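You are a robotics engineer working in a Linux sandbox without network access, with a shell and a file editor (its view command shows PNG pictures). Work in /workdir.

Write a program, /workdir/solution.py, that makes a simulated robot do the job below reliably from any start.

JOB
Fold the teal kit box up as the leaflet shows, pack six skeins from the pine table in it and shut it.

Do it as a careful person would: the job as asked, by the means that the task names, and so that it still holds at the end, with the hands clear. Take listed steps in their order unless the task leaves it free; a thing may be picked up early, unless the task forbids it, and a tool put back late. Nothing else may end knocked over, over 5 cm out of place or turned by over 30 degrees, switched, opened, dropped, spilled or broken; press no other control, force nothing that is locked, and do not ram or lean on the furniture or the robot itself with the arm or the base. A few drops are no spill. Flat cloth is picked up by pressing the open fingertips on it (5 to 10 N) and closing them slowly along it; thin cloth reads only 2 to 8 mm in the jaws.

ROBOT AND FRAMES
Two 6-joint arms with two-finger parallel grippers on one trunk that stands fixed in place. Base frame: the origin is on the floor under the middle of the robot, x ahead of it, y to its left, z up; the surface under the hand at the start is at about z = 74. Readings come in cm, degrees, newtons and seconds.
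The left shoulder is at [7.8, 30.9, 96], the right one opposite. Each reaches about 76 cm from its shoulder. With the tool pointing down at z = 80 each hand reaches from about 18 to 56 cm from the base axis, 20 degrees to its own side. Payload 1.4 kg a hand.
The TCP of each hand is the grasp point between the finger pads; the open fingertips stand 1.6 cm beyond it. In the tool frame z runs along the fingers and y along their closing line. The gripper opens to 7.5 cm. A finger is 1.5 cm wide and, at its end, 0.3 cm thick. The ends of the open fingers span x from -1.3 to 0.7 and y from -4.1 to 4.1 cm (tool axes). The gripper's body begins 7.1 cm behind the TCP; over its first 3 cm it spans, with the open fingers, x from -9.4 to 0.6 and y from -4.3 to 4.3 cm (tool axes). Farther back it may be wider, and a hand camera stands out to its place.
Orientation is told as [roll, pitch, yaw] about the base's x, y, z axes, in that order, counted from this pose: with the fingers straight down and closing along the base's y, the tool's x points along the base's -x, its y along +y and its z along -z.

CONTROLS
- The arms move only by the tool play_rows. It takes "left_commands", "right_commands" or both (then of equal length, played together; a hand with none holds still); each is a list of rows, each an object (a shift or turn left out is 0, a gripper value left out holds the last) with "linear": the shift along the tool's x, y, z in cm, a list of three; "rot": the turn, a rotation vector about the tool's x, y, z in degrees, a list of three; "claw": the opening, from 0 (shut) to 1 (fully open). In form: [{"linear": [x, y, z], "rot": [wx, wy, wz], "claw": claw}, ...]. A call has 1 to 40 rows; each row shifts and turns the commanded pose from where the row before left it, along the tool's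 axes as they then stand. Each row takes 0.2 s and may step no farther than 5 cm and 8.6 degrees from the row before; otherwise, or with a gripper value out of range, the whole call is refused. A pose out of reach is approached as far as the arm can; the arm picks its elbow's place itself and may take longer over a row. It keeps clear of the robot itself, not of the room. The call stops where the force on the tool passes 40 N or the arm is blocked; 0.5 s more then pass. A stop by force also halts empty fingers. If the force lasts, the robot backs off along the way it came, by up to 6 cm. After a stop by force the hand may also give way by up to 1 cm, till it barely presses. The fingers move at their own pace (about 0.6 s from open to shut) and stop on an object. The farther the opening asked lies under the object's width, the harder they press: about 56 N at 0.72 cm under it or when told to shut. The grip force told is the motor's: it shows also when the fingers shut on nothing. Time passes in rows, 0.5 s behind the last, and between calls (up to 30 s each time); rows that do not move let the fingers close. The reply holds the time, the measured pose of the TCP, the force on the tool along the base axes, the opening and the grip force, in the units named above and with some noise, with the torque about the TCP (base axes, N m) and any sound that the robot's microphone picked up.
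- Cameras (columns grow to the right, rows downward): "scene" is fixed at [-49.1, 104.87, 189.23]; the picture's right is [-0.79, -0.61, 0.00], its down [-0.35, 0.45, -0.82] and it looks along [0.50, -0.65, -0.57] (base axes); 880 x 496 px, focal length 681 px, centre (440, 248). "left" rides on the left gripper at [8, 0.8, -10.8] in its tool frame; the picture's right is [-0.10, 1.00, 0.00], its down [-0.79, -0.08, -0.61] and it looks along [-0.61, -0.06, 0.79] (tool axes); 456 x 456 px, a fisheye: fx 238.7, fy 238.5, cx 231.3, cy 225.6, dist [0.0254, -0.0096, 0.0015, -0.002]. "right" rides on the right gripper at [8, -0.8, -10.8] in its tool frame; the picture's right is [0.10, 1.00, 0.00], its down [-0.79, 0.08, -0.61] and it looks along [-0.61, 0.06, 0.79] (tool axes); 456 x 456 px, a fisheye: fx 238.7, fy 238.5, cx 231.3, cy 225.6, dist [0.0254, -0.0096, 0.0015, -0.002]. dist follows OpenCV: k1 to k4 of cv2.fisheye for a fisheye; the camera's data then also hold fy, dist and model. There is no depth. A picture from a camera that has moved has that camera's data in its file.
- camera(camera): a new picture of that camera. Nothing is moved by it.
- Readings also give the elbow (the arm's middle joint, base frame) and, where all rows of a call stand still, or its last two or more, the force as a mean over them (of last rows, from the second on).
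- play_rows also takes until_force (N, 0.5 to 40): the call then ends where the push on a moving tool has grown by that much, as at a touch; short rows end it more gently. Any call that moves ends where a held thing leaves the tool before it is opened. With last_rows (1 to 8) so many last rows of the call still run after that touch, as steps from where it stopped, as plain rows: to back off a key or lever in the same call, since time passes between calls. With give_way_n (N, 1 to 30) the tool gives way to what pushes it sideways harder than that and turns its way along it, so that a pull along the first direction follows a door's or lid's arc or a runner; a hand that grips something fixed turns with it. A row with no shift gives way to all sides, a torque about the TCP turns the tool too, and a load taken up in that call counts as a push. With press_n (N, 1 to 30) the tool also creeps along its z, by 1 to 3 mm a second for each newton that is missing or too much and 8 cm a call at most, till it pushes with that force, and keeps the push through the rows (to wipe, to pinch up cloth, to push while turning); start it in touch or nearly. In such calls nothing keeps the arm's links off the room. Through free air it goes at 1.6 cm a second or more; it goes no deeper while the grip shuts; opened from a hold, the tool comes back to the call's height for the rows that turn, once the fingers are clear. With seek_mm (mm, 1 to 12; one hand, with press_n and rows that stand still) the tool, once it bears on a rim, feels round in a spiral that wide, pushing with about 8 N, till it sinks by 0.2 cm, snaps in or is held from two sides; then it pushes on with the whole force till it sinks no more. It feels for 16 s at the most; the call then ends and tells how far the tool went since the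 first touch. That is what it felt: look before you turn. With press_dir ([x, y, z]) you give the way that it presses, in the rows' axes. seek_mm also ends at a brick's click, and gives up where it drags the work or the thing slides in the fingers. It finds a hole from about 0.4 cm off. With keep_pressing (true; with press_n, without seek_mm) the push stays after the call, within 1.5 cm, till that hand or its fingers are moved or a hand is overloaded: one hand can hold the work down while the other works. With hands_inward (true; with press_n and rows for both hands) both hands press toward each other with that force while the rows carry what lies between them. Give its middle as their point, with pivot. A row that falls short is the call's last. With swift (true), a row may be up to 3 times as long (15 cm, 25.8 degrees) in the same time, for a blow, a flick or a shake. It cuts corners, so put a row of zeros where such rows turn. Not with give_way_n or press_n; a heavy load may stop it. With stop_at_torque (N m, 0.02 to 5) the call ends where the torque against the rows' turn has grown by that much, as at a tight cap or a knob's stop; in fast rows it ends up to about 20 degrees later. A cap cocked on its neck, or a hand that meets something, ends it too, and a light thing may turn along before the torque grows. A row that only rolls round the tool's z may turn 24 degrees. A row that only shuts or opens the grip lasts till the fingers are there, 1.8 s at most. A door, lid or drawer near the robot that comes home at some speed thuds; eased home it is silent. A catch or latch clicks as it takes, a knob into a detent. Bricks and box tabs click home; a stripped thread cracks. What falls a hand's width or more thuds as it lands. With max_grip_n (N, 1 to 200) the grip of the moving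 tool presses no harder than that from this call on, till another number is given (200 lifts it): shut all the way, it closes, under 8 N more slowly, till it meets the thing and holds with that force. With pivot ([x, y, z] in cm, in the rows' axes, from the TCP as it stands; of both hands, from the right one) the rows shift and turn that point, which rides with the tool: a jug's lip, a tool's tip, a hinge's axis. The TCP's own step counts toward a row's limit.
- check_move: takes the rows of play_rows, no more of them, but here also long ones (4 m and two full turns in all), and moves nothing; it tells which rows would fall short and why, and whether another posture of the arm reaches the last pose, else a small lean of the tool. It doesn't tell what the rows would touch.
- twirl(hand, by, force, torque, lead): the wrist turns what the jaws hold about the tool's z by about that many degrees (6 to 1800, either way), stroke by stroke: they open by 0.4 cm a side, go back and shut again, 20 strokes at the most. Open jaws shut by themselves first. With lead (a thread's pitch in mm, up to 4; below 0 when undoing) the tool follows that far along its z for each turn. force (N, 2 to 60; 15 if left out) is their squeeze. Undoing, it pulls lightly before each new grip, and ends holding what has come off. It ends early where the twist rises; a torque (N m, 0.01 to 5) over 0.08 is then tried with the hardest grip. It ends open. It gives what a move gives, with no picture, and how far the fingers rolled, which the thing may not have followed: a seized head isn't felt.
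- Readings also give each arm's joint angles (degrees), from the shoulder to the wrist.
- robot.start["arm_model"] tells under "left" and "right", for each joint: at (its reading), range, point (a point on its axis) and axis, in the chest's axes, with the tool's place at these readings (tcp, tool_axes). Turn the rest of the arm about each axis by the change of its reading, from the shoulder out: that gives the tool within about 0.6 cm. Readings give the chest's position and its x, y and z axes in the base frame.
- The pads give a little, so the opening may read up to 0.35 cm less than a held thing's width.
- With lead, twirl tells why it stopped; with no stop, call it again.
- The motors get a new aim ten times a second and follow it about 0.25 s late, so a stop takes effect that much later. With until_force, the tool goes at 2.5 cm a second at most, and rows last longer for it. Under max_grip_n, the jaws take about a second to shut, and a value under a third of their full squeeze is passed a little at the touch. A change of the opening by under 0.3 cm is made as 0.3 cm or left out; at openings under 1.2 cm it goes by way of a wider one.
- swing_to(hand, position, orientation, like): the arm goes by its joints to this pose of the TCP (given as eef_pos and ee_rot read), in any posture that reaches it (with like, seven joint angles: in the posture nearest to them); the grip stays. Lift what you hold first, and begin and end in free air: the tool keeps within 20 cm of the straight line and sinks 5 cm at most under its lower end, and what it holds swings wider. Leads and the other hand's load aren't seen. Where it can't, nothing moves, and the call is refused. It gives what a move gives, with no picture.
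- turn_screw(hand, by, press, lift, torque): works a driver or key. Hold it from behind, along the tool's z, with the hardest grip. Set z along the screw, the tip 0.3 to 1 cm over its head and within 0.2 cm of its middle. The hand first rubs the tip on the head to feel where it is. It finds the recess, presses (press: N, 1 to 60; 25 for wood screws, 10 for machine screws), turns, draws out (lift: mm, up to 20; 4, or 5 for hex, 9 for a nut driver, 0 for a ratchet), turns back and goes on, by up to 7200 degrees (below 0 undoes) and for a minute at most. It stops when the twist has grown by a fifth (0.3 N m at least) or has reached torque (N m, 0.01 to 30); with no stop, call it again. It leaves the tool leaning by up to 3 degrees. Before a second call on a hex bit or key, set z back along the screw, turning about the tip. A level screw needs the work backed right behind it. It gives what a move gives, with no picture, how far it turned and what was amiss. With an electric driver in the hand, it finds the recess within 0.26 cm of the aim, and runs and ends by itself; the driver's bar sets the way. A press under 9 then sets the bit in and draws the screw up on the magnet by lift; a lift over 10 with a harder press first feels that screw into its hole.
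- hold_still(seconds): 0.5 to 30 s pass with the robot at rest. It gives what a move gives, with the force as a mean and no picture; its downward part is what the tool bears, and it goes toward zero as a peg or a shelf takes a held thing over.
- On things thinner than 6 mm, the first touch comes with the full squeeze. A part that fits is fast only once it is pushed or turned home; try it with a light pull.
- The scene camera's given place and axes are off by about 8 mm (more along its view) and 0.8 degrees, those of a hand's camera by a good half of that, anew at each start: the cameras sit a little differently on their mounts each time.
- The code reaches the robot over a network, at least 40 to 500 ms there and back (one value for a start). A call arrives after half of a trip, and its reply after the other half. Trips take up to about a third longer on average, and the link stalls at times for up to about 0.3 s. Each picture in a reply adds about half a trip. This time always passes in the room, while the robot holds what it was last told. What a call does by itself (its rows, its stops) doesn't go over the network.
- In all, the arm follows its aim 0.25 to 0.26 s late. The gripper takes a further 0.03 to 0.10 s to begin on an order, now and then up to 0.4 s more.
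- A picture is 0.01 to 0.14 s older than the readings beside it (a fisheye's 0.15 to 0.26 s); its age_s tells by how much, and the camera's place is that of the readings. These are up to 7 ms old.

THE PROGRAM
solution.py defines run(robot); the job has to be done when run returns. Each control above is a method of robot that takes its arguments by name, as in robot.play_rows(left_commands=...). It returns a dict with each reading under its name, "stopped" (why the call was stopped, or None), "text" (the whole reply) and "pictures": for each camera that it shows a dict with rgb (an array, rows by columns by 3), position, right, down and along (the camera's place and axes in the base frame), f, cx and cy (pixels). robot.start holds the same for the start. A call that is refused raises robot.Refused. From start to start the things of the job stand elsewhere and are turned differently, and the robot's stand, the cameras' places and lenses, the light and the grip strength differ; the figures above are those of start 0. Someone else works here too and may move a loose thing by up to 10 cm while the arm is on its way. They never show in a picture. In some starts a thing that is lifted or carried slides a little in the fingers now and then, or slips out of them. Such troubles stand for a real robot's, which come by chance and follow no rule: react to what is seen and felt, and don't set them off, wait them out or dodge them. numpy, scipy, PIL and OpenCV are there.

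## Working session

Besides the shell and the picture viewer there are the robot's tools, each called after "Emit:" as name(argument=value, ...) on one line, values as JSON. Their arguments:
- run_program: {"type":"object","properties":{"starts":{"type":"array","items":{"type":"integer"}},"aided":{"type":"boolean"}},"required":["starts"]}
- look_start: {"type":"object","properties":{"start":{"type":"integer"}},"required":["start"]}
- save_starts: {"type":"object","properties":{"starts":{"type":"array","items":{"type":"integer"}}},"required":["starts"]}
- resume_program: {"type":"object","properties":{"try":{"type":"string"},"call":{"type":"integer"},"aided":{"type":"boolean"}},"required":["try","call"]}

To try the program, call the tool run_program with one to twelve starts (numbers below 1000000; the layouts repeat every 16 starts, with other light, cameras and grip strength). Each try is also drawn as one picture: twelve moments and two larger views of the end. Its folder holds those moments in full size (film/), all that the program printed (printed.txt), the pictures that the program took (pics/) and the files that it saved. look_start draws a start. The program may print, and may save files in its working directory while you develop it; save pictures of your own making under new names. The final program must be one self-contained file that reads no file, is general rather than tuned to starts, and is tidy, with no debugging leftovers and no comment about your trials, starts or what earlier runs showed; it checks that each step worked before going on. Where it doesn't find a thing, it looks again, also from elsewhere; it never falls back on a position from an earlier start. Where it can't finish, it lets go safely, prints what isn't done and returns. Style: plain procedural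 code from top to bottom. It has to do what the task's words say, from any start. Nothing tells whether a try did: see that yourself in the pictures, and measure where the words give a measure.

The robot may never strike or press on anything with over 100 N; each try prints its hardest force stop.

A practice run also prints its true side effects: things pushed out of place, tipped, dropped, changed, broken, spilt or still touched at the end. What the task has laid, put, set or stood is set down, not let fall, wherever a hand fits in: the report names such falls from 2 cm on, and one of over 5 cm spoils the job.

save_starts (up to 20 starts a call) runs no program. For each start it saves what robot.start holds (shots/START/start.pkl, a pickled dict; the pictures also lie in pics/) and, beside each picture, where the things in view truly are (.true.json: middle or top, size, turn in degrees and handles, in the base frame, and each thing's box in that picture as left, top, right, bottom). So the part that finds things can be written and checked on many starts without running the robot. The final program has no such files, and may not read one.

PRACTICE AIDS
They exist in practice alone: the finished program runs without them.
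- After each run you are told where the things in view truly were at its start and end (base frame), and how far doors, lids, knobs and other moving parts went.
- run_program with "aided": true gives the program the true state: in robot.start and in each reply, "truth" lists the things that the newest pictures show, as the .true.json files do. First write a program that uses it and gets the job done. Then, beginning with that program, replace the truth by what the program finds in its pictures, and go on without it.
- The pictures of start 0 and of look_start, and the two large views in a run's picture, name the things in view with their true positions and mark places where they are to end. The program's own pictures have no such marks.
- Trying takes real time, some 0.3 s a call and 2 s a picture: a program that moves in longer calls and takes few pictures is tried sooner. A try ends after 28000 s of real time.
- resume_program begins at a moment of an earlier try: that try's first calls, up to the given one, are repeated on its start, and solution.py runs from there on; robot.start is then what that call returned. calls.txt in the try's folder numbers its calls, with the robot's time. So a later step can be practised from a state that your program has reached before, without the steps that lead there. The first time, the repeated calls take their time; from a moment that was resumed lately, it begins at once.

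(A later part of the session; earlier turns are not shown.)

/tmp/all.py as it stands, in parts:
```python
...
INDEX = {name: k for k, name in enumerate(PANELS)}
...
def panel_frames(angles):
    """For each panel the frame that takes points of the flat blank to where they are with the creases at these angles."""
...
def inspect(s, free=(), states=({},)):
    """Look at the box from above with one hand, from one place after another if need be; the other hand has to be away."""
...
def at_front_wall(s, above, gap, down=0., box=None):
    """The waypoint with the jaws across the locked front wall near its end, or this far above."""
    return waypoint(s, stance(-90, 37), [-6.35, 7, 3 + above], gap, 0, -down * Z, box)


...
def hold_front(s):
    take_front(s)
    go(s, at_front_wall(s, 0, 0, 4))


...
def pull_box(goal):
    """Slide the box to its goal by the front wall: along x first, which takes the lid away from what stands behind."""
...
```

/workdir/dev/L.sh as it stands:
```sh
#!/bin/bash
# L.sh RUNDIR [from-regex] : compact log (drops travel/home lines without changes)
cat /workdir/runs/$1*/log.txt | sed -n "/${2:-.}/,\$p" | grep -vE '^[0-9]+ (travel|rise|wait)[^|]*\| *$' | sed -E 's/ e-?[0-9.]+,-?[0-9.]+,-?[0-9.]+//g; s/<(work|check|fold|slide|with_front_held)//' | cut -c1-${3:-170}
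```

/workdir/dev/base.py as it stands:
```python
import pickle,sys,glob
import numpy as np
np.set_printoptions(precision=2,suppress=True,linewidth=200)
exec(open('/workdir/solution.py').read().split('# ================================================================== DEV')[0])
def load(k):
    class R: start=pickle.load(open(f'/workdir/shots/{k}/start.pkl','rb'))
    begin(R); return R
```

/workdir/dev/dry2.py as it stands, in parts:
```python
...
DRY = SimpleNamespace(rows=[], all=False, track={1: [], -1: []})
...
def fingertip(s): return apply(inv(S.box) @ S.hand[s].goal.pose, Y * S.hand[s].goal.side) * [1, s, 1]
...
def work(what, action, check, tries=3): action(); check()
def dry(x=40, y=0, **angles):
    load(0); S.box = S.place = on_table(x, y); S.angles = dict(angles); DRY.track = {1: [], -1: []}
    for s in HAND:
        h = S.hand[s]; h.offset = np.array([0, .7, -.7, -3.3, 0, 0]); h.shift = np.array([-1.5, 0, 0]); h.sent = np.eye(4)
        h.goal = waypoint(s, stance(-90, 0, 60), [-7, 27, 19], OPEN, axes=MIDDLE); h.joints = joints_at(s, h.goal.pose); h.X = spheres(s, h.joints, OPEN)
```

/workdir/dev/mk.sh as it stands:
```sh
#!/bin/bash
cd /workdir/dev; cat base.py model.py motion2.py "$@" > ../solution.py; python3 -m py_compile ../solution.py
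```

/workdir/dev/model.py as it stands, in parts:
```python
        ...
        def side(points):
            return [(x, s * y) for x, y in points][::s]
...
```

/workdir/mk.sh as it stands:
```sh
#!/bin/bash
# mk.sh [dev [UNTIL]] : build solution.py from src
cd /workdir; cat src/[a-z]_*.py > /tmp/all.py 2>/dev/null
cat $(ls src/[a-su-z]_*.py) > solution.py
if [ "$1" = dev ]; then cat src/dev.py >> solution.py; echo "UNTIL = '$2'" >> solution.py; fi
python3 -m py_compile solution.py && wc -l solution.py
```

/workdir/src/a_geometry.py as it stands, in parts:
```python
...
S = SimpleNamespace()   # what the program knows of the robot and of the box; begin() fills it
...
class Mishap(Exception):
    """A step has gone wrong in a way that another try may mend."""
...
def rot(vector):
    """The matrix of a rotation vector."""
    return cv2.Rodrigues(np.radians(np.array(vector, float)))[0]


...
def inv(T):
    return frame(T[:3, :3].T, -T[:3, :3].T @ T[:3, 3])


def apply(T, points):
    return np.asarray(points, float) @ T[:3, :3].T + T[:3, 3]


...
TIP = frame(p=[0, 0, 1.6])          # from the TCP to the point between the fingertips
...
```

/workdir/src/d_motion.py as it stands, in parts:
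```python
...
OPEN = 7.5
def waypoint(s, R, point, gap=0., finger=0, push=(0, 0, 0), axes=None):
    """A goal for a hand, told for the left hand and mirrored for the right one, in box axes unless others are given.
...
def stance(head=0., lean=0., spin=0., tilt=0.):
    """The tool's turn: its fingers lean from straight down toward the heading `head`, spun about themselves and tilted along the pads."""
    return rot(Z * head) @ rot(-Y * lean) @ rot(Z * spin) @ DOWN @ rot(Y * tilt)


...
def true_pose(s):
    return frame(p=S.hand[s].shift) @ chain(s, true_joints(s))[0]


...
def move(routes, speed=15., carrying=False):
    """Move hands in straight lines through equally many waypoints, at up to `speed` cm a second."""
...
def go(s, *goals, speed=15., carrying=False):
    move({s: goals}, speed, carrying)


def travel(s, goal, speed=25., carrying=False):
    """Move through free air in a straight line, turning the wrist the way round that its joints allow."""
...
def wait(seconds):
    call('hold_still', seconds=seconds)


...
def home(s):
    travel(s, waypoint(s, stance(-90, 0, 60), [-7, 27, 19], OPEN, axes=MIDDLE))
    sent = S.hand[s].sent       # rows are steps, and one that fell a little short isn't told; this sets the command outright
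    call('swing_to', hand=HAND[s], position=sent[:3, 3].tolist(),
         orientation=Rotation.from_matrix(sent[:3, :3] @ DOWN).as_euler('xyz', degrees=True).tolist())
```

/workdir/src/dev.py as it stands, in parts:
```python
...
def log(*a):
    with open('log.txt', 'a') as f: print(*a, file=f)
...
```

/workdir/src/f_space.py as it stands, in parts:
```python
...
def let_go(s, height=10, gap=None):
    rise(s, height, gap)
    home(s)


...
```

Emit:
resume_program(try="073_start14", call=251, aided=true)

```text
start 14: the program ran to its end; ended at 510 s after 47 calls; force stops 0; side effects: none; picture: runs/074_start14/film.png
truly, at the start (base frame, cm): teal kit box middle [37.6, -0.9, 74.1], turned -81.0 degrees; skein middle [39.2, -24.3, 75.3], turned -27.0 degrees; teal kit box inside top [37.8, -0.9, 74.3], turned -81.0 degrees; skein middle [47.1, -21.5, 75.3], turned 6.0 degrees; skein middle [30.0, -23.0, 75.3], turned -75.0 degrees; skein middle [53.0, 19.8, 75.3], turned -93.0 degrees; skein middle [29.1, 19.1, 75.3], turned -178.0 degrees; skein middle [40.4, 20.4, 75.3], turned -125.0 degrees; teal kit box right front ear middle [30.2, -14.3, 74.1], turned to -0.0 degrees (shut 90.0, open 0.0); teal kit box right side middle [39.6, -12.8, 74.1], turned to 0.0 degrees (shut 90.0, open 0.0); teal kit box front wall middle [28.5, -2.4, 74.1], turned to -0.0 degrees (shut 90.0, open 0.0); teal kit box wall top middle [25.8, -2.9, 74.1], turned to -0.0 degrees (shut 90.0, open 0.0); teal kit box inner wall middle [23.2, -3.3, 74.1], turned to -0.0 degrees (shut 90.0, open 0.0); teal kit box right back ear middle [48.7, -11.3, 74.1], turned to 0.0 degrees (shut 90.0, open 0.0); teal kit box left front ear middle [26.3, 9.4, 74.1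], turned to -0.0 degrees (shut 90.0, open 0.0); teal kit box left side middle [35.7, 10.9, 74.1], turned to 0.0 degrees (shut 90.0, open 0.0)
truly, at the end (base frame, cm): teal kit box middle [40.6, 0.0, 74.2], turned -91.0 degrees; skein middle [30.1, 24.0, 75.3], turned -178.0 degrees; teal kit box inside top [40.7, 0.0, 74.3], turned -91.0 degrees; skein middle [36.8, 23.7, 75.3], turned -126.0 degrees; skein middle [29.4, -29.7, 75.3], turned 2.0 degrees; skein middle [53.0, 19.8, 75.3], turned -93.0 degrees; skein middle [30.0, -23.0, 75.3], turned -75.0 degrees; skein middle [39.2, -24.3, 75.3], turned -27.0 degrees; leaf pair middle [27.5, 36.8, 79.5], turned 0.0 degrees; leaf pair middle [27.5, 42.0, 79.5], turned 0.0 degrees; teal kit box right side middle [40.3, -9.6, 76.5], turned to 90.2 degrees (shut 90.0, open 0.0); teal kit box left side middle [40.8, 9.7, 76.5], turned to 90.5 degrees (shut 90.0, open 0.0); leaf pair middle [27.5, 47.2, 79.5], turned 0.0 degrees; teal kit box right front ear middle [33.8, -6.5, 76.5], turned to 89.6 degrees (shut 90.0, open 0.0); teal kit box left front ear middle [34.1, 6.9, 76.5], turned to 89.6 degrees (shut 90.0, open 0.0); leaf stand middle [27.5, 47.2, 75.5], turned -90.0 degrees
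truly, parts that move: teal kit box right front ear turns from 90 (shut) to 0 (open) degrees: -0 at the start, -74.7 to 151.5 on the way, 89.6 at the end; teal kit box right side turns from 90 (shut) to 0 (open) degrees: 0 at the start, 0 to 159.6 on the way, 90.2 at the end; teal kit box front wall turns from 90 (shut) to 0 (open) degrees: -0 at the start, -0 to 90.6 on the way, 89.4 at the end; teal kit box wall top turns from 90 (shut) to 0 (open) degrees: -0 at the start, -0 to 98 on the way, 87.2 at the end; teal kit box inner wall turns from 90 (shut) to 0 (open) degrees: -0 at the start, -0 to 111.9 on the way, 91.9 at the end; teal kit box right back ear turns from 90 (shut) to 0 (open) degrees: 0 at the start, -74.7 to 0 on the way, -41.6 at the end; teal kit box left front ear turns from 90 (shut) to 0 (open) degrees: -0 at the start, -76.9 to 150.7 on the way, 89.6 at the end; teal kit box left side turns from 90 (shut) to 0 (open) degrees: 0 at the start, 0 to 160.3 on the way, 90.5 at the end
```

Emit:
resume_program(try="073_start14", call=831, aided=true)

```text
start 14: the program ran to its end; ended at 1690 s after 104 calls; force stops 1, the hardest at 40 N; side effects: none; picture: runs/075_start14/film.png
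truly, at the start (base frame, cm): teal kit box middle [37.6, -0.9, 74.1], turned -81.0 degrees; skein middle [39.2, -24.3, 75.3], turned -27.0 degrees; teal kit box inside top [37.8, -0.9, 74.3], turned -81.0 degrees; skein middle [47.1, -21.5, 75.3], turned 6.0 degrees; skein middle [30.0, -23.0, 75.3], turned -75.0 degrees; skein middle [53.0, 19.8, 75.3], turned -93.0 degrees; skein middle [29.1, 19.1, 75.3], turned -178.0 degrees; skein middle [40.4, 20.4, 75.3], turned -125.0 degrees; teal kit box right front ear middle [30.2, -14.3, 74.1], turned to -0.0 degrees (shut 90.0, open 0.0); teal kit box right side middle [39.6, -12.8, 74.1], turned to 0.0 degrees (shut 90.0, open 0.0); teal kit box front wall middle [28.5, -2.4, 74.1], turned to -0.0 degrees (shut 90.0, open 0.0); teal kit box wall top middle [25.8, -2.9, 74.1], turned to -0.0 degrees (shut 90.0, open 0.0); teal kit box inner wall middle [23.2, -3.3, 74.1], turned to -0.0 degrees (shut 90.0, open 0.0); teal kit box right back ear middle [48.7, -11.3, 74.1], turned to 0.0 degrees (shut 90.0, open 0.0); teal kit box left front ear middle [26.3, 9.4, 74.1], turned to -0.0 degrees (shut 90.0, open 0.0); teal kit box left side middle [35.7, 10.9, 74.1], turned to 0.0 degrees (shut 90.0, open 0.0)
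truly, at the end (base frame, cm): teal kit box middle [28.6, 11.0, 74.1], turned -107.0 degrees; skein middle [26.9, 17.8, 75.6], turned -174.0 degrees; teal kit box inside top [28.8, 10.9, 74.3], turned -107.0 degrees; skein middle [31.4, 9.5, 75.6], turned -143.0 degrees; skein middle [25.6, 11.4, 75.6], turned -16.0 degrees; skein middle [31.6, 17.1, 75.6], turned -119.0 degrees; skein middle [27.6, 3.8, 75.6], turned -42.0 degrees; skein middle [23.3, 5.9, 75.6], turned -129.0 degrees; teal kit box left lid wing middle [40.6, 16.9, 81.8], turned to 93.8 degrees (shut 90.0, open 0.0); teal kit box left side middle [31.4, 20.3, 76.5], turned to 88.6 degrees (shut 90.0, open 0.0); leaf pair middle [27.5, 36.8, 79.5], turned 0.0 degrees; teal kit box lid flap middle [38.3, 8.1, 88.9], turned to 55.9 degrees (shut 90.0, open 0.0); teal kit box left back ear middle [37.0, 15.9, 76.6], turned to 88.8 degrees (shut 90.0, open 0.0); leaf pair middle [27.5, 42.0, 79.5], turned 0.0 degrees; teal kit box wall top middle [22.3, 12.9, 78.9], turned to 77.5 degrees (shut 90.0, open 0.0); teal kit box lid middle [39.7, 7.7, 81.4], turned to 78.6 degrees (shut 90.0, open 0.0)
truly, parts that move: teal kit box right front ear turns from 90 (shut) to 0 (open) degrees: -0 at the start, -0 to 90 on the way, 89.6 at the end; teal kit box right side turns from 90 (shut) to 0 (open) degrees: 0 at the start, 0 to 91.3 on the way, 88.6 at the end; teal kit box front wall turns from 90 (shut) to 0 (open) degrees: -0 at the start, -0 to 90.6 on the way, 89.5 at the end; teal kit box wall top turns from 90 (shut) to 0 (open) degrees: -0 at the start, -0 to 98.3 on the way, 77.5 at the end; teal kit box inner wall turns from 90 (shut) to 0 (open) degrees: -0 at the start, -0 to 112.1 on the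 way, 101.4 at the end; teal kit box right back ear turns from 90 (shut) to 0 (open) degrees: 0 at the start, -41.6 to 150.5 on the way, 88.7 at the end; teal kit box left front ear turns from 90 (shut) to 0 (open) degrees: -0 at the start, -0 to 90.7 on the way, 89.6 at the end; teal kit box left side turns from 90 (shut) to 0 (open) degrees: 0 at the start, 0 to 90.5 on the way, 88.6 at the end
GAVE UP GiveUp('the box could not be slid into place')
```

```bash
cd /workdir
dev/L.sh 074_start14 'resumed' 170 | grep -E 'squeeze|press_rim|TEXT|LOOK|MARK'; dev/L.sh 075_start14 'resumed' 190 | head -90
```

```text
   LOOK#0 R confirm_place:992<hold_floor True 40.5,0.2,-1.4 true 40.6,0.0,74.2,-1.0,0.0 fit 157/0.85/0.00/0.11
   LOOK#1 L confirm_place:992<lift_front True 40.1,0.1,-1.2 true 40.6,0.0,74.1,-1.0,0.0 fit 108/0.81/0.01/0.11
273 squeeze_front:1229 L -7.23,5.59,3.16 F-0,0,-5 o4.5 | inner=17 rim=98 front=90
274 squeeze_front:1229 L -7.30,5.64,2.13 F-0,-0,-5 o4.2 | inner=32
275 squeeze_front:1229 L -7.17,5.58,1.66 F-0,-0,-6 o3.6 | inner=40
276 squeeze_front:1231 L -7.23,5.56,1.00 F-0,-0,-4 o2.7 | inner=57 sR=90
277 squeeze_front:1235 L -6.86,5.68,1.00 F-1,-1,1 o1.6 | box 40.6,0.0,74.2,-1.0,0.0 inner=93 rim=76
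278 grip:596<squeeze_front:1236 L -7.17,5.67,1.04 F-0,-1,0 o0.9 | box 40.6,0.0,74.1,-1.0,0.0 inner=112 rim=68
280 squeeze_front:1241 L -6.56,5.68,1.06 F-0,-1,-0 o0.9 | 
281 grip:596<squeeze_front:1242 L -6.55,5.68,1.06 F-0,-0,-0 o0.9 | 
282 rise:611<press_rim:1251 R 5.45,2.97,8.20 F-0,0,0 o0.0 | box 40.6,0.0,74.2,-1.0,1.0 inner=111 rim=69
283 press_rim:1252 R -6.54,5.94,6.21 F-0,1,1 o0.0 | box 40.6,-0.1,74.2,-1.0,1.0 
284 press_rim:1253 R -6.76,6.24,5.15 F0,-0,-1 o0.0 | box 40.5,0.0,74.2,-1.0,0.0 
285 press_rim:1254 R -6.89,6.41,4.82 F1,-1,-18 o0.0 | box 40.5,0.0,74.2,-1.0,1.0 inner=110 rim=70
286 grip:596<press_rim:1255 L -6.70,5.64,1.01 F-0,-0,1 o2.2 | box 40.5,0.0,74.2,-1.0,0.0 inner=93 rim=86
   TEXT ['heard: click, click']
287 press_rim:1257 R -6.82,6.42,4.64 F1,-1,-17 o0.0 | 
288 wait:604<press_rim:1258 L -6.70,5.65,1.01 F-0,-0,1 o2.2 R -6.82,6.42,4.64 F1,-1,-17 o0.0 | rim=87
   LOOK#2 R inspect:771 True 40.4,0.1,-1.6 true 40.6,0.0,74.2,-1.0,0.0 front=88.3(89.4) fit 170/0.86/0.01/0.13
MARK lock_front call 298 time 509.6 | sR=90 feR=89 beR=-42 sL=90 beL=-43 feL=90 front=90 inner=93 rim=87
resumed /workdir/runs/073_start14/state_pack.pkl
   LOOK#0 R confirm_place:992<take_front True 34.5,0.0,0.8 true 34.6,0.0,74.1,1.0,0.0 fit 69/0.62/0.02/0.12
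834 take_front:1308<hold_front R -6.32,7.02,3.20 F0,-2,-3 o4.0 | 
835 take_front:1309<hold_front R -6.50,7.17,2.87 F0,-1,-1 o1.2 | box 34.6,0.1,74.1,1.0,0.0 
836 grip:596<take_front:1310 R -6.49,7.16,2.85 F-0,-0,-1 o0.9 | box 34.6,0.0,74.1,1.0,0.0 inner=103
837 hold_front:1317<close_lid R -6.55,7.17,2.83 F0,-0,-5 o0.9 | 
839 close_lid:1610<close L 21.00,1.55,10.38 F0,-0,0 o7.3 | 
840 close_lid:1611<close L 7.06,1.40,16.13 F-1,1,2 o7.3 | box 34.6,0.0,74.2,1.0,0.0 lid=5 back=87
841 close_lid:1616<close L 2.59,1.48,15.77 F-2,-0,1 o7.3 | box 34.6,0.1,74.2,1.0,1.0 lid=21 back=91
842 close_lid:1617<close L 1.01,1.42,16.99 F1,-0,-3 o3.1 | box 34.6,0.1,74.1,1.0,0.0 flap=36 lid=26 back=89
843 close_lid:1618<close L 1.74,1.48,15.16 F2,-1,-8 o3.9 | flap=53 lid=62 back=61
844 close_lid:1620<close R -6.40,7.03,5.70 F0,-1,-1 o2.0 | inner=102
845 close_lid:1621<close R 9.48,-0.22,3.35 F-2,-0,0 o0.0 | back=60 lid=63 beR=91
846 close_lid:1623<close R 9.35,-0.60,3.24 F-4,-2,-2 o0.0 | beR=92 wR=90
847 close_lid:1626<close L 1.49,1.43,14.87 F4,-3,-13 o4.2 R 9.28,-0.65,3.29 F-6,-2,-2 o0.0 | flap=64 back=61 beR=95 wR=89
848 close_lid:1626<close L 2.27,1.43,14.67 F11,-8,-22 o4.7 R 9.51,-0.68,3.09 F-8,-1,-1 o0.0 | box 34.6,0.0,74.1,1.0,0.0 flap=84 back=56 lid=65 beR=93
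849 close_lid:1626<close L 3.72,0.28,14.04 F5,-3,-14 o5.0 R 7.25,-0.13,1.80 F-6,-0,5 o0.0 | box 30.1,-1.5,74.2,3.0,1.0 flap=80 back=17 lid=84 beR=88 wL=93
850 close_lid:1626<close L 3.96,0.32,13.13 F2,-2,-11 o5.1 R 6.01,-0.67,2.48 F-4,0,3 o0.0 | box 28.9,-1.3,74.1,2.0,0.0 flap=70 lid=95 back=-0
851 close_lid:1626<close L 3.87,0.33,13.03 F1,-2,-12 o5.1 R 6.02,-0.67,2.50 F-4,0,3 o0.0 | flap=73
852 close_lid:1626<close L 3.90,0.24,12.86 F2,-4,-15 o5.5 R 6.12,-0.64,2.51 F-2,0,3 o0.0 | flap=79 lid=93
853 close_lid:1627<close L 3.95,0.16,12.70 F-0,-5,-17 o5.5 R 6.98,-1.00,2.88 F0,1,2 o0.0 | flap=91
854 close_lid:1629<close R -0.41,5.30,8.55 F-4,2,-1 o0.0 | box 32.6,-1.2,74.1,-20.0,0.0 flap=79 wR=149 inner=102 lid=138 beR=133
855 close_lid:1630<close R 0.53,5.84,7.12 F-4,-1,-9 o0.0 | back=1
856 close_lid:1631<close L -2.88,1.95,10.72 F-1,1,1 o6.0 | flap=56
857 rise:611<let_go:835 L -5.74,2.13,17.07 F-2,1,3 o6.0 | lid=138 back=2
858 travel:577<home:619 L -2.37,27.03,18.66 F0,-0,3 o7.3 | back=3
860 press_lid:1594<close_lid R -3.81,6.73,4.12 F-1,1,1 o0.0 | box 24.7,3.1,74.1,-41.0,0.0 lid=93 wR=93 beR=91 back=11 beL=91 wL=96
861 wait:604<press_lid:1597 R -3.87,6.75,4.11 F-1,1,1 o0.0 | lid=91 beR=89 wR=91 back=14 beL=89 wL=94
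862 press_lid:1598<close_lid R -3.44,6.13,6.56 F-1,1,2 o0.0 | box 24.6,3.1,74.1,-41.0,0.0 lid=84 back=16
   LOOK#1 L inspect:771 True 24.5,3.3,-41.1 true 24.6,3.1,74.1,-41.0,0.0 back=49.5(16.2) lid=121.1(83.6) fit 20/0.27/0.07/0.37
871 travel:577<close:1640 L -3.76,6.03,12.84 F0,-0,-0 o0.0 | inner=102
872 press_lid:1594<close L -3.70,6.00,4.51 F-0,1,0 o0.0 | 
874 press_lid:1598<close L -3.54,5.94,6.38 F0,1,2 o0.0 | 
   LOOK#2 L inspect:771 True 24.5,3.4,-41.1 true 24.6,3.1,74.1,-41.0,0.0 back=12.6(16.2) lid=86.2(83.6) fit 120/0.54/0.02/0.14
883 travel:577:1021 R 1.92,10.04,10.09 F-3,-1,-7 o4.4 | box 25.3,4.9,74.1,-37.0,0.0 back=17
   TEXT ["right hand out of reach, approached as far as the arm can: row 12 (row 12: the arm would meet the robot's body; short by 0.9 cm and 2.0 degrees)"]
   BACKOFF Mishap('a hand fell short')
885 rise:611<back_off:825 R 1.89,10.11,9.91 F0,-0,0 o5.6 | box 25.5,5.1,74.1,-35.0,0.0 lid=84
   LOOK#3 R inspect:771 False 24.5,3.4,-41.1 true 25.5,5.1,74.1,-35.0,0.0 fit 93/0.48/0.01/0.15
   LOOK#4 R inspect:771 False 24.5,3.4,-41.1 true 25.5,5.1,74.1,-35.0,0.0 fit 92/0.62/0.07/0.15
   LOOK#5 R inspect:771 True 25.3,5.2,-35.2 true 25.5,5.1,74.1,-35.0,0.0 fit 103/0.51/0.00/0.14
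900 travel:577:1021 R 1.06,9.91,9.80 F0,0,1 o4.5 | box 26.1,6.6,74.1,-30.0,0.0 lid=89
   LOOK#6 R confirm_place:992 False 25.3,5.2,-35.2 true 26.1,6.6,74.1,-30.0,0.0 fit 54/0.46/0.02/0.13
902 slide:1023 R 1.33,9.02,6.06 F-5,-6,-19 o4.5 | box 26.5,7.7,74.1,-27.0,0.0 beR=91 back=12
   TEXT ["right hand out of reach, approached as far as the arm can: row 4 (row 4: the arm would meet the robot's body; short by 1.8 cm and 0.0 degrees)", 'stopped in row 4 (right hand): the
   BACKOFF Mishap('stopped in row 4 (right hand): the force on the tool passed its limit at 40 N (the readings are from after the stop); the commanded pose is now the measured one')
904 rise:611<back_off:825 R 1.34,8.99,5.93 F0,0,1 o5.7 | box 26.6,8.0,74.1,-26.0,0.0 beR=89
908 rise:611<back_off:829 R 1.39,8.97,17.08 F-0,-0,-0 o5.7 | lid=83
   LOOK#7 R inspect:771 False 25.3,5.2,-35.2 true 26.6,8.0,74.1,-26.0,0.0 fit 52/0.44/0.01/0.15
   LOOK#8 R inspect:771 False 25.3,5.2,-35.2 true 26.6,8.0,74.1,-26.0,0.0 fit 79/0.40/0.01/0.16
   LOOK#9 R inspect:771 False 25.3,5.2,-35.2 true 26.6,8.0,74.1,-26.0,0.0 fit 56/0.44/0.01/0.18
   LOOK#10 R inspect:771 True 26.5,8.4,-25.4 true 26.6,8.0,74.1,-26.0,0.0 fit 112/0.53/0.01/0.13
921 travel:577:1021 R 0.97,9.87,9.98 F0,-0,1 o4.5 | box 27.4,9.3,74.1,-20.0,0.0 lid=89 back=15
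   LOOK#11 R confirm_place:992 False 26.5,8.4,-25.4 true 27.4,9.3,74.1,-20.0,0.0 fit 80/0.49/0.01/0.13
923 slide:1023 R 1.83,7.93,5.08 F-2,-1,-7 o4.5 | box 28.5,11.0,74.2,-16.0,0.0 back=12
924 slide:1024 R 2.06,6.49,4.94 F-2,2,-3 o0.9 | box 28.6,11.0,74.6,-16.0,2.0 beR=93 back=12
925 grip:596:1025 R 2.13,6.32,4.95 F-2,2,-3 o0.0 | box 28.6,11.0,74.9,-16.0,4.0 beR=95
926 slide:1026 R 16.06,12.58,3.11 F-0,0,1 o0.0 | box 28.6,11.0,74.1,-17.0,0.0 wR=71 beR=89 lid=79 back=11
   LOOK#12 R inspect:771 False 34.5,0.0,0.0 true 28.6,11.0,74.1,-17.0,0.0 fit 82/0.52/0.05/0.17
   LOOK#13 R inspect:771 True 28.4,11.1,-17.0 true 28.6,11.0,74.1,-17.0,0.0 fit 111/0.60/0.02/0.15
GAVE UP GiveUp('the box could not be slid into place')
MARK failed_shut call 935 time 1690.4 | sR=89 feR=89 beR=89 sL=88 beL=89 feL=90 back=11 front=90 inner=102 rim=78 wL=94 lid=79 wR=71 flap=56
```

```bash
cd /workdir; for r in 073_start7 073_start8 073_start10 073_start12 073_start15 073_start16 073_start14 075_start14 072_start1 072_start2 072_start3 072_start4 072_start6; do echo -n "$r: "; sed -n '/MARK pack\|resumed/,$p' runs/$r/log.txt | grep -E '^[0-9]+ close_lid:[0-9]+<close L' | sed -n '2,12p' | sed -E 's/.* L [-0-9.,]+ e([-0-9.]+),[-0-9.]+,([-0-9.]+) .*/\1,\2/' | tr '\n' ' '; echo; done
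```

```text
073_start7: -0.3,0.0 0.4,-0.0 -0.5,0.4 -0.5,0.0 -0.9,-0.6 -1.3,-1.2 -1.1,-0.9 -0.7,-0.8 -0.1,-0.5 0.2,-0.1 0.0,-0.5 
073_start8: -0.3,-0.1 0.5,-0.2 -0.4,0.3 -0.4,-0.1 -0.9,-0.4 -1.3,-1.2 -1.1,-0.9 -0.6,-0.3 -0.1,-0.4 0.1,-0.1 0.1,-0.5 
073_start10: -0.4,0.1 0.4,0.3 -0.4,0.4 -0.5,0.1 -1.0,-0.5 -1.3,-1.1 -1.2,-1.2 -0.9,-0.8 -0.3,-0.8 -0.1,-0.4 -0.2,-0.8 
073_start12: -0.4,-0.1 0.2,-0.2 -0.4,0.1 -0.6,-0.1 -0.9,-0.5 -1.1,-1.0 -1.0,-0.9 -0.8,-1.0 -0.0,-0.5 0.2,-0.2 0.2,-0.5 
073_start15: -0.4,-0.1 0.6,-0.2 -0.4,0.4 -0.5,0.1 -1.0,-0.5 -1.3,-1.1 -1.1,-1.0 -0.7,-0.9 -0.2,-0.5 0.1,-0.1 0.0,-0.5 
073_start16: -0.2,-0.1 0.5,-0.1 -0.3,0.3 -0.4,-0.1 -0.8,-0.4 -1.1,-1.0 -1.1,-1.1 -0.7,-1.0 -0.1,-0.6 0.1,-0.3 0.2,-0.3 
073_start14: -0.5,0.1 0.3,-0.0 -0.4,0.3 -0.4,0.2 -1.0,-0.5 -1.3,-1.2 -1.1,-0.9 -0.9,-1.2 -0.3,-0.6 -0.1,-0.2 -0.0,-0.7 
075_start14: -0.5,-0.0 0.4,-0.0 -1.2,1.3 -1.2,1.2 0.5,2.4 2.4,4.3 4.3,4.6 4.8,4.5 5.2,5.3 5.3,5.5 5.5,5.6 
072_start1: 
072_start2: 
072_start3: 
072_start4: 
072_start6: 
```

```bash
cd /workdir; cat > src/k_shut.py <<'EOF'


# ------------------------------------------------------------------ shutting the lid

# The lid's slope, then the other arguments of at_corner, then the push from behind the box.
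NEW_LID = [(130, 102, 3.2, 3, 4, 1.5, 2.5), (145, 108, 4, 3.3, 6, 2, 4.5), (152, 108, 4.3, 3.3, 7, 2.5, 5.5), (158, 108, 4.5, 3.3, 7, 3, 5.5),
           (165, 108, 4.5, 3.3, 7, 4, 5.5), (168, 100, 4.5, 3.1, 5, 5, 3.5), (170, 95, 4.5, 2.8, 0, 5, 0)]
BENT_LID = [(130, 85, 2.2, 2.4, 2.5, .5, .5), (145, 90, 3, 2.5, 3, 1.5, 1), (158, 92, 3.8, 2.6, 3, 2.5, 1), (165, 92, 4.2, 2.6, 3, 3.5, 1),
            (170, 90, 4.5, 2.6, 1.5, 4.5, .5)]


def lid_is_bent():
    return S.angles.get('lid', 0) > 30


def back_at(slope):
    """The back wall's angle when the lid is pushed to this slope: a lid that has never been bent first stands the wall up."""
    return slope / 2 - 5 if lid_is_bent() else min(89, slope - 5)


def at_corner(s, slope, flap, behind, radius, onward=0., down=1., gap=None, tilt=None, spin=0.):
    """The waypoint with one fingertip on the lid, `behind` the flap's crease, and the other on the flap, `radius` beyond it.

    slope is the lid's angle from where it lay flat; the fingers press with `onward` toward its own crease and `down` on its face.
    """
    frames = panel_frames({'back': back_at(slope), 'lid': slope - back_at(slope), 'flap': flap})
    far, near = apply(frames[INDEX['lid']], [24.4 - behind, 1.5, -.15]), apply(frames[INDEX['flap']], [24.4 + radius, 1.5, -.05])
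    tilt = np.degrees(np.arctan2(far[2] - near[2], far[0] - near[0])) if tilt is None else tilt
    push = frames[INDEX['lid'], :3, :3] @ [-onward, 0, down]
    return waypoint(s, rot(-Y * tilt) @ stance(-90, 25, spin), far, np.linalg.norm(far - near) if gap is None else gap, 1, push)


def over_lid(s, x, z, lean, gap=OPEN):
    return waypoint(s, rot(-Y * lean) @ stance(-90, 25), [x, 1.5, z], gap, 1)


def behind_box(s, slope, off=0., onward=0., y=-1.2):
    """The waypoint with shut fingertips on the back wall, or this far off it."""
    return waypoint(s, stance(-115, 54, 51), [7.35 + 3.2 / np.tan(np.radians(back_at(slope))) + off, y, 3.2], 0, 0, -onward * X)


def on_lid(s, z, down=0.):
    """The waypoint with shut fingertips on the lid, near its front and toward the hand's own side."""
    return waypoint(s, stance(-90, 50, 30), [-3.6, 6, z], 0, 0, -down * Z)


def confirm_way(s):
    """A hand that the lid holds up or pushes aside ends the try."""
    x, _, z = S.box[:3, :3].T @ (true_pose(s) @ TIP - S.hand[s].goal.pose)[:3, 3]
    if abs(x) > 2.2 or z > 1:
        raise Mishap('the lid does not follow the hand')


def take_corner(s):
    """Push the lid forward with one finger, and bring the other one down on the flap."""
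    x, _, z = apply(panel_frames(S.angles)[INDEX['lid']], [24.4, 0, 0]) + 1.4 * X
    now, flap = S.angles['back'] + S.angles.get('lid', 0), S.angles['flap'] + 3
    if now < 80:
        travel(s, over_lid(s, x - 3, z + 9, 15))
        go(s, over_lid(s, x, z + 5, 15), over_lid(s, x + .3, z - 1.8, 10))
        go(s, *[at_corner(s, slope, flap, behind, 2.4, 0, 1, OPEN, tilt)
                for slope, behind, tilt in ((now + 6, 2.2, 8), (max(70, now + 8), 1.8, 0), (90, 1.4, -10))], speed=10)
    else:
        travel(s, over_lid(s, x, z + 6, -12))
        go(s, over_lid(s, x, z - 1, -15), speed=8)
    go(s, at_corner(s, 115, flap, .9, 2.4, 0, 1, OPEN, -20, SPIN), speed=10)
    go(s, at_corner(s, 115, flap, .9, 2.4, 0, 1, 3.4, -20, SPIN), speed=2.5)
    go(s, at_corner(s, 115, flap, .9, 2.4, 0, 1, 3.1, -20), speed=5)
    confirm_way(s)
    if lid_is_bent():
        go(s, at_corner(s, 118, 75, 1.6, 2.4, 1.5), speed=4)
    else:
        go(s, at_corner(s, 115, 85, 2, 2.4, 3), at_corner(s, 115, 96, 2.8, 2.4, 4.3), speed=4)
    confirm_way(s)


SPIN = 30


def get_behind(s):
    """Let go of the front wall and go round the box to its back, with the wrist kept clear of what stands farther off."""
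    go(s, at_front_wall(s, 0, 0), at_front_wall(s, 0, 2), at_front_wall(s, 0, 2), at_front_wall(s, 2.5, 2), speed=8)
    x = 3.5 + 3.2 / np.tan(np.radians(back_at(118))) + 7.35
    go(s, waypoint(s, stance(-90, 45), [-4, 15, 8], 2), waypoint(s, stance(-70, 45, 10), [x, 13, 7]),
       waypoint(s, stance(-85, 50, 30), [x, 3, 5]), behind_box(s, 118, 1.6, 0, -.5), speed=12)
    go(s, behind_box(s, 118, 0, 1), speed=4)


def press_lid(s):
    """Press the lid down level, and give its creases time to set."""
    for down in range(2, 13, 2):
        go(s, on_lid(s, 5, down), speed=3)
        if fingertip(s)[2] < 5.15:
            break
    wait(7)
    go(s, on_lid(s, 6.5), speed=3)
    let_go(s, 14)


def close_lid(s):
    """One hand bends the flap in while it lowers the lid. The other holds the box by its front, then from behind, then on the lid."""
    pull_box(S.place)
    hold_front(-s)
    take_corner(s)
    get_behind(-s)
    for slope, *corner, onward in BENT_LID if lid_is_bent() else NEW_LID:
        move({s: [at_corner(s, slope, *corner)], -s: [behind_box(-s, slope, 0, onward)]}, speed=5)
        confirm_way(s)
    go(-s, behind_box(-s, 170, 2, 0, -.5), waypoint(-s, stance(-90, 48, 30), [10, 4, 8.5]), on_lid(-s, 9), on_lid(-s, 7.2), speed=10)
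    go(-s, on_lid(-s, 6.2, 2), on_lid(-s, 6.2, 9), speed=3)
    go(s, *[over_lid(s, -1.3 - .4 * up, 6.5 + up, 20, gap) for up, gap in ((0, 5.5), (1.5, 5.8), (4, 6))], speed=4)
    let_go(s, 17)
    press_lid(-s)


def shut():
    def close():
        if S.angles['back'] + S.angles.get('lid', 0) < 150:
            return close_lid(1)
        travel(1, on_lid(1, 13))
        press_lid(1)

    def check():
        wait(10)
        inspect(1, ['back', 'lid'], [dict(back=88, lid=91, flap=88), dict(back=51, lid=50, flap=58), dict(back=48, lid=15, flap=54)])
        home(1)
        return S.angles['back'] > 76 and S.angles['back'] + S.angles['lid'] > 174

    work('the lid is not shut', close, check, 5)
EOF
./mk.sh dev one; cat > tmp/d2.py <<'EOF'
exec(open('/workdir/dev/base.py').read()); exec(open('/workdir/dev/dry2.py').read())
def opening(s): return .9
def confirm_way(s): pass
for SPIN in (30,-30):
    dry(34.5,1.3,back=44,flap=54); w=at_corner(1,115,57,.9,2.4,0,1,OPEN,-20,SPIN); print(SPIN, apply(inv(S.box)@w.pose,[[0,3.75,0],[0,-3.75,0]]))
SPIN=30
DRY.all=True
dry(34.5,1.3,back=44,flap=54); hold_front(-1); take_corner(1)
dry(34.5,1.3,back=51,lid=52,flap=62); hold_front(-1); take_corner(1); get_behind(-1)
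EOF
python3 tmp/d2.py
```

```text
1859 solution.py
30 [[ 2.2   1.5  15.73]
 [-3.36 -1.9  19.44]]
-30 [[ 2.2   1.5  15.73]
 [-4.44  4.9  16.46]]
   R take_front:1306 lim=20.9j4 hands=21.0finger/finger plat=8.5finger tab=12.7cam miss=0.1 ymax=0.0
   R take_front:1308 lim=37.4j3 hands=21.6finger/finger plat=8.5finger tab=5.7cam miss=0.1 ymax=0.0
   R take_front:1309 lim=37.4j3 hands=23.5finger/finger plat=8.9body tab=5.7cam miss=0.1 ymax=0.0
   R hold_front:1317 lim=37.4j3 hands=23.8finger/finger plat=8.9body tab=5.7cam miss=0.1 ymax=0.0
   L take_corner:1609 lim=17.4j4 hands=8.5finger/j5 plat=15.9finger tab=25.7cam miss=0.2 ymax=0.0
   L take_corner:1610 lim=31.4j3 hands=8.9finger/j5 plat=20.6fore tab=15.4cam miss=0.2 ymax=4.3
   L take_corner:1611 lim=16.1j4 hands=5.0finger/j5 plat=19.3finger tab=15.8cam miss=0.2 ymax=4.3
   L take_corner:1616 lim=6.6j4 hands=2.9finger/j5 plat=16.0finger tab=22.9cam miss=0.2 ymax=0.0
   L take_corner:1617 lim=5.5j4 hands=3.3finger/j5 plat=16.5finger tab=22.4body miss=0.2 ymax=0.0
   L take_corner:1618 lim=5.9j4 hands=4.7finger/j5 plat=18.4finger tab=21.5cam miss=0.2 ymax=0.0
   L take_corner:1623 lim=10.8j4 hands=4.5finger/j5 plat=18.4finger tab=19.9cam miss=0.2 ymax=0.0
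   R take_front:1306 lim=20.9j4 hands=21.0finger/finger plat=8.5finger tab=12.7cam miss=0.1 ymax=0.0
   R take_front:1308 lim=37.4j3 hands=21.6finger/finger plat=8.5finger tab=5.7cam miss=0.1 ymax=0.0
   R take_front:1309 lim=37.4j3 hands=23.5finger/finger plat=8.9body tab=5.7cam miss=0.1 ymax=0.0
   R hold_front:1317 lim=37.4j3 hands=23.8finger/finger plat=8.9body tab=5.7cam miss=0.1 ymax=0.0
   L take_corner:1614 lim=1.5j4 hands=8.7finger/j5 plat=15.4finger tab=28.0body miss=3.0 ymax=0.0
   L take_corner:1615 lim=1.5j4 hands=5.4finger/j5 plat=20.4finger tab=21.8cam miss=1.7 ymax=0.0
   L take_corner:1616 lim=1.5j4 hands=3.9finger/j5 plat=18.5finger tab=22.1cam miss=0.2 ymax=0.0
   L take_corner:1617 lim=1.5j4 hands=4.5finger/j5 plat=19.1finger tab=21.5body miss=0.8 ymax=0.0
   L take_corner:1618 lim=1.5j4 hands=5.8finger/j5 plat=20.1fore tab=20.6cam miss=0.6 ymax=0.0
   L take_corner:1621 lim=10.4j4 hands=4.9finger/j5 plat=20.1finger tab=19.9cam miss=0.2 ymax=0.0
   R get_behind:1632 lim=37.4j3 hands=4.8finger/j5 plat=8.9body tab=5.7cam miss=0.1 ymax=0.0
   R get_behind:1634 lim=1.5j3 hands=5.5finger/body plat=9.4body tab=3.6cam miss=3.0 ymax=0.0
   R get_behind:1636 lim=1.5j3 hands=5.1finger/fore plat=14.5fore tab=3.7cam miss=2.1 ymax=0.0
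```

Emit:
resume_program(try="073_start14", call=831, aided=true)

```text
start 14: the program ran to its end; ended at 1569 s after 44 calls; force stops 0; side effects: none; picture: runs/076_start14/film.png
truly, at the start (base frame, cm): teal kit box middle [37.6, -0.9, 74.1], turned -81.0 degrees; skein middle [39.2, -24.3, 75.3], turned -27.0 degrees; teal kit box inside top [37.8, -0.9, 74.3], turned -81.0 degrees; skein middle [47.1, -21.5, 75.3], turned 6.0 degrees; skein middle [30.0, -23.0, 75.3], turned -75.0 degrees; skein middle [53.0, 19.8, 75.3], turned -93.0 degrees; skein middle [29.1, 19.1, 75.3], turned -178.0 degrees; skein middle [40.4, 20.4, 75.3], turned -125.0 degrees; teal kit box right front ear middle [30.2, -14.3, 74.1], turned to -0.0 degrees (shut 90.0, open 0.0); teal kit box right side middle [39.6, -12.8, 74.1], turned to 0.0 degrees (shut 90.0, open 0.0); teal kit box front wall middle [28.5, -2.4, 74.1], turned to -0.0 degrees (shut 90.0, open 0.0); teal kit box wall top middle [25.8, -2.9, 74.1], turned to -0.0 degrees (shut 90.0, open 0.0); teal kit box inner wall middle [23.2, -3.3, 74.1], turned to -0.0 degrees (shut 90.0, open 0.0); teal kit box right back ear middle [48.7, -11.3, 74.1], turned to 0.0 degrees (shut 90.0, open 0.0); teal kit box left front ear middle [26.3, 9.4, 74.1], turned to -0.0 degrees (shut 90.0, open 0.0); teal kit box left side middle [35.7, 10.9, 74.1], turned to 0.0 degrees (shut 90.0, open 0.0)
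truly, at the end (base frame, cm): leaf pair middle [27.5, 36.8, 79.5], turned 0.0 degrees; teal kit box left lid wing middle [33.2, 13.6, 77.1], turned to 93.0 degrees (shut 90.0, open 0.0); teal kit box left side middle [32.8, 14.2, 76.5], turned to 89.3 degrees (shut 90.0, open 0.0); leaf pair middle [27.5, 42.0, 79.5], turned 0.0 degrees; leaf pair middle [27.5, 47.2, 79.5], turned 0.0 degrees; teal kit box lid middle [33.0, 4.5, 78.8], turned to 92.9 degrees (shut 90.0, open 0.0); teal kit box wall top middle [25.7, 4.9, 78.9], turned to 81.2 degrees (shut 90.0, open 0.0); teal kit box right lid wing middle [32.2, -4.8, 77.1], turned to 87.7 degrees (shut 90.0, open 0.0); teal kit box right side middle [31.7, -5.1, 76.5], turned to 89.3 degrees (shut 90.0, open 0.0); teal kit box lid flap middle [26.5, 4.8, 76.9], turned to 86.7 degrees (shut 90.0, open 0.0); teal kit box inner wall middle [26.0, 4.9, 76.6], turned to 97.8 degrees (shut 90.0, open 0.0); leaf stand middle [27.5, 47.2, 75.5], turned -90.0 degrees; teal kit box front wall middle [25.3, 4.9, 76.5], turned to 89.4 degrees (shut 90.0, open 0.0); teal kit box back wall middle [39.3, 4.2, 76.5], turned to 87.3 degrees (shut 90.0, open 0.0); leaf pair middle [27.5, 52.4, 79.5], turned 0.0 degrees; leaflet middle [63.3, -39.5, 87.3], turned -94.0 degrees
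truly, parts that move: teal kit box right front ear turns from 90 (shut) to 0 (open) degrees: -0 at the start, -0 to -0 on the way, -0 at the end; teal kit box right side turns from 90 (shut) to 0 (open) degrees: 0 at the start, 0 to 89.3 on the way, 89.3 at the end; teal kit box front wall turns from 90 (shut) to 0 (open) degrees: -0 at the start, -0 to 90.5 on the way, 89.4 at the end; teal kit box wall top turns from 90 (shut) to 0 (open) degrees: -0 at the start, -0 to 81.2 on the way, 81.2 at the end; teal kit box inner wall turns from 90 (shut) to 0 (open) degrees: -0 at the start, -0 to 102.7 on the way, 97.8 at the end; teal kit box right back ear turns from 90 (shut) to 0 (open) degrees: 0 at the start, 0 to 90.4 on the way, 89.4 at the end; teal kit box left front ear turns from 90 (shut) to 0 (open) degrees: -0 at the start, -0 to -0 on the way, -0 at the end; teal kit box left side turns from 90 (shut) to 0 (open) degrees: 0 at the start, 0 to 89.3 on the way, 89.3 at the end
```

```bash
cd /workdir; dev/L.sh 076_start14 'resumed' 190 | tail -n +7 | head -60
```

```text
838 travel:577<take_corner:1609 L 17.96,1.33,21.50 F0,-0,-1 o7.3 | box 34.6,0.1,74.1,1.0,0.0 
839 take_corner:1610<close_lid L 21.19,1.45,10.66 F-0,-0,-0 o7.3 | 
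840 take_corner:1611<close_lid L 7.19,1.36,16.16 F-1,0,2 o7.3 | box 34.6,0.0,74.2,1.0,0.0 lid=5 back=86
841 take_corner:1616<close_lid L 2.63,1.43,15.59 F-2,-0,0 o7.3 | box 34.6,0.1,74.2,1.0,1.0 lid=22 back=91
842 take_corner:1617<close_lid L 2.24,1.53,15.80 F-1,0,1 o3.4 | box 34.6,0.1,74.2,1.0,0.0 lid=24
843 take_corner:1618<close_lid L 1.88,0.99,15.95 F-1,1,-0 o3.1 | box 34.6,0.1,74.1,1.0,0.0 flap=57
844 take_corner:1623<close_lid L 2.56,1.20,14.04 F1,1,-4 o3.8 | flap=87 lid=27 back=90
845 get_behind:1632<close_lid R -6.35,6.80,5.68 F-0,1,2 o2.0 | inner=101
846 get_behind:1634<close_lid R 8.74,-0.40,3.03 F-0,1,1 o0.0 | beR=90 beL=90
847 get_behind:1636<close_lid R 7.43,-0.76,2.85 F-2,-1,-0 o0.0 | flap=88
848 close_lid:1657<close L -0.10,1.75,11.76 F2,1,-2 o4.4 R 7.08,-0.96,2.96 F-3,0,1 o0.0 | box 34.4,0.4,74.1,-1.0,0.0 flap=86 lid=47
849 close_lid:1657<close L -1.36,2.48,8.84 F4,-0,-2 o4.7 R 6.77,-1.02,2.98 F-4,0,1 o0.0 | box 34.1,0.8,74.2,-4.0,0.0 flap=92 lid=65
850 close_lid:1657<close L -1.51,2.99,7.71 F5,-0,-2 o5.0 R 6.52,-0.94,2.99 F-5,0,1 o0.0 | box 33.8,1.1,74.1,-7.0,0.0 back=89 flap=94 rim=80 lid=73 inner=98
   TEXT ['heard: click, click']
851 close_lid:1657<close L -1.42,2.98,7.06 F6,-1,-5 o5.0 R 6.65,-0.92,3.01 F-5,0,1 o0.0 | back=86 flap=95 lid=81
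852 close_lid:1657<close L -1.22,2.87,6.62 F5,-1,-3 o5.0 R 6.64,-0.91,3.01 F-5,0,1 o0.0 | flap=109 lid=86
853 close_lid:1657<close L -1.15,2.77,6.58 F4,-2,-6 o5.3 R 6.72,-0.87,3.00 F-3,0,1 o0.0 | rim=81 inner=98
854 close_lid:1657<close L -1.35,2.54,6.37 F2,-3,-9 o5.3 R 7.31,-0.95,3.18 F-0,-0,1 o0.0 | 
855 close_lid:1659<close R -3.64,5.94,7.08 F-0,1,1 o0.0 | 
856 close_lid:1660<close R -3.22,5.71,6.43 F0,1,-8 o0.0 | box 33.8,1.0,74.1,-7.0,0.0 
857 close_lid:1661<close L -3.08,1.67,9.86 F-2,1,3 o5.9 | box 31.6,2.5,77.2,3.0,18.0 wR=90 flap=105 lid=90 wL=93
858 rise:611<let_go:835 L -5.76,1.54,16.90 F-1,1,3 o5.9 | box 32.3,4.5,74.1,-3.0,0.0 wR=88 beR=90 lid=93 flap=87 back=88
859 travel:577<home:619 L -2.49,26.92,18.80 F0,-0,3 o7.4 | box 32.2,4.5,74.1,-3.0,0.0 beR=89 back=87
861 press_lid:1642<close_lid R -4.44,6.98,3.83 F-0,0,2 o0.0 | 
863 press_lid:1646<close_lid R -3.43,6.10,6.46 F-1,1,2 o0.0 | 
865 travel:577<home:619 R -2.76,27.13,18.70 F-0,-0,3 o7.5 | sL=89
   LOOK#1 L inspect:771 False 34.5,0.1,0.4 true 32.2,4.5,74.1,-3.0,0.0 back=44.6(87.3) lid=0.0(92.9) fit 124/0.62/0.03/0.14
   LOOK#2 L inspect:771 False 34.5,0.1,0.4 true 32.2,4.5,74.1,-3.0,0.0 back=44.6(86.9) lid=0.0(92.9) fit 52/0.32/0.02/0.20
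   LOOK#3 L inspect:771 True 32.0,4.6,-3.3 true 32.2,4.5,74.1,-3.0,0.0 back=82.8(87.3) lid=95.9(92.9) fit 65/0.44/0.04/0.18
MARK shut call 875 time 1569.1 | sR=89 feR=89 beR=89 sL=89 beL=90 feL=90 back=87 front=90 inner=98 rim=81 wL=93 lid=93 wR=88 flap=87
FINISHED
```

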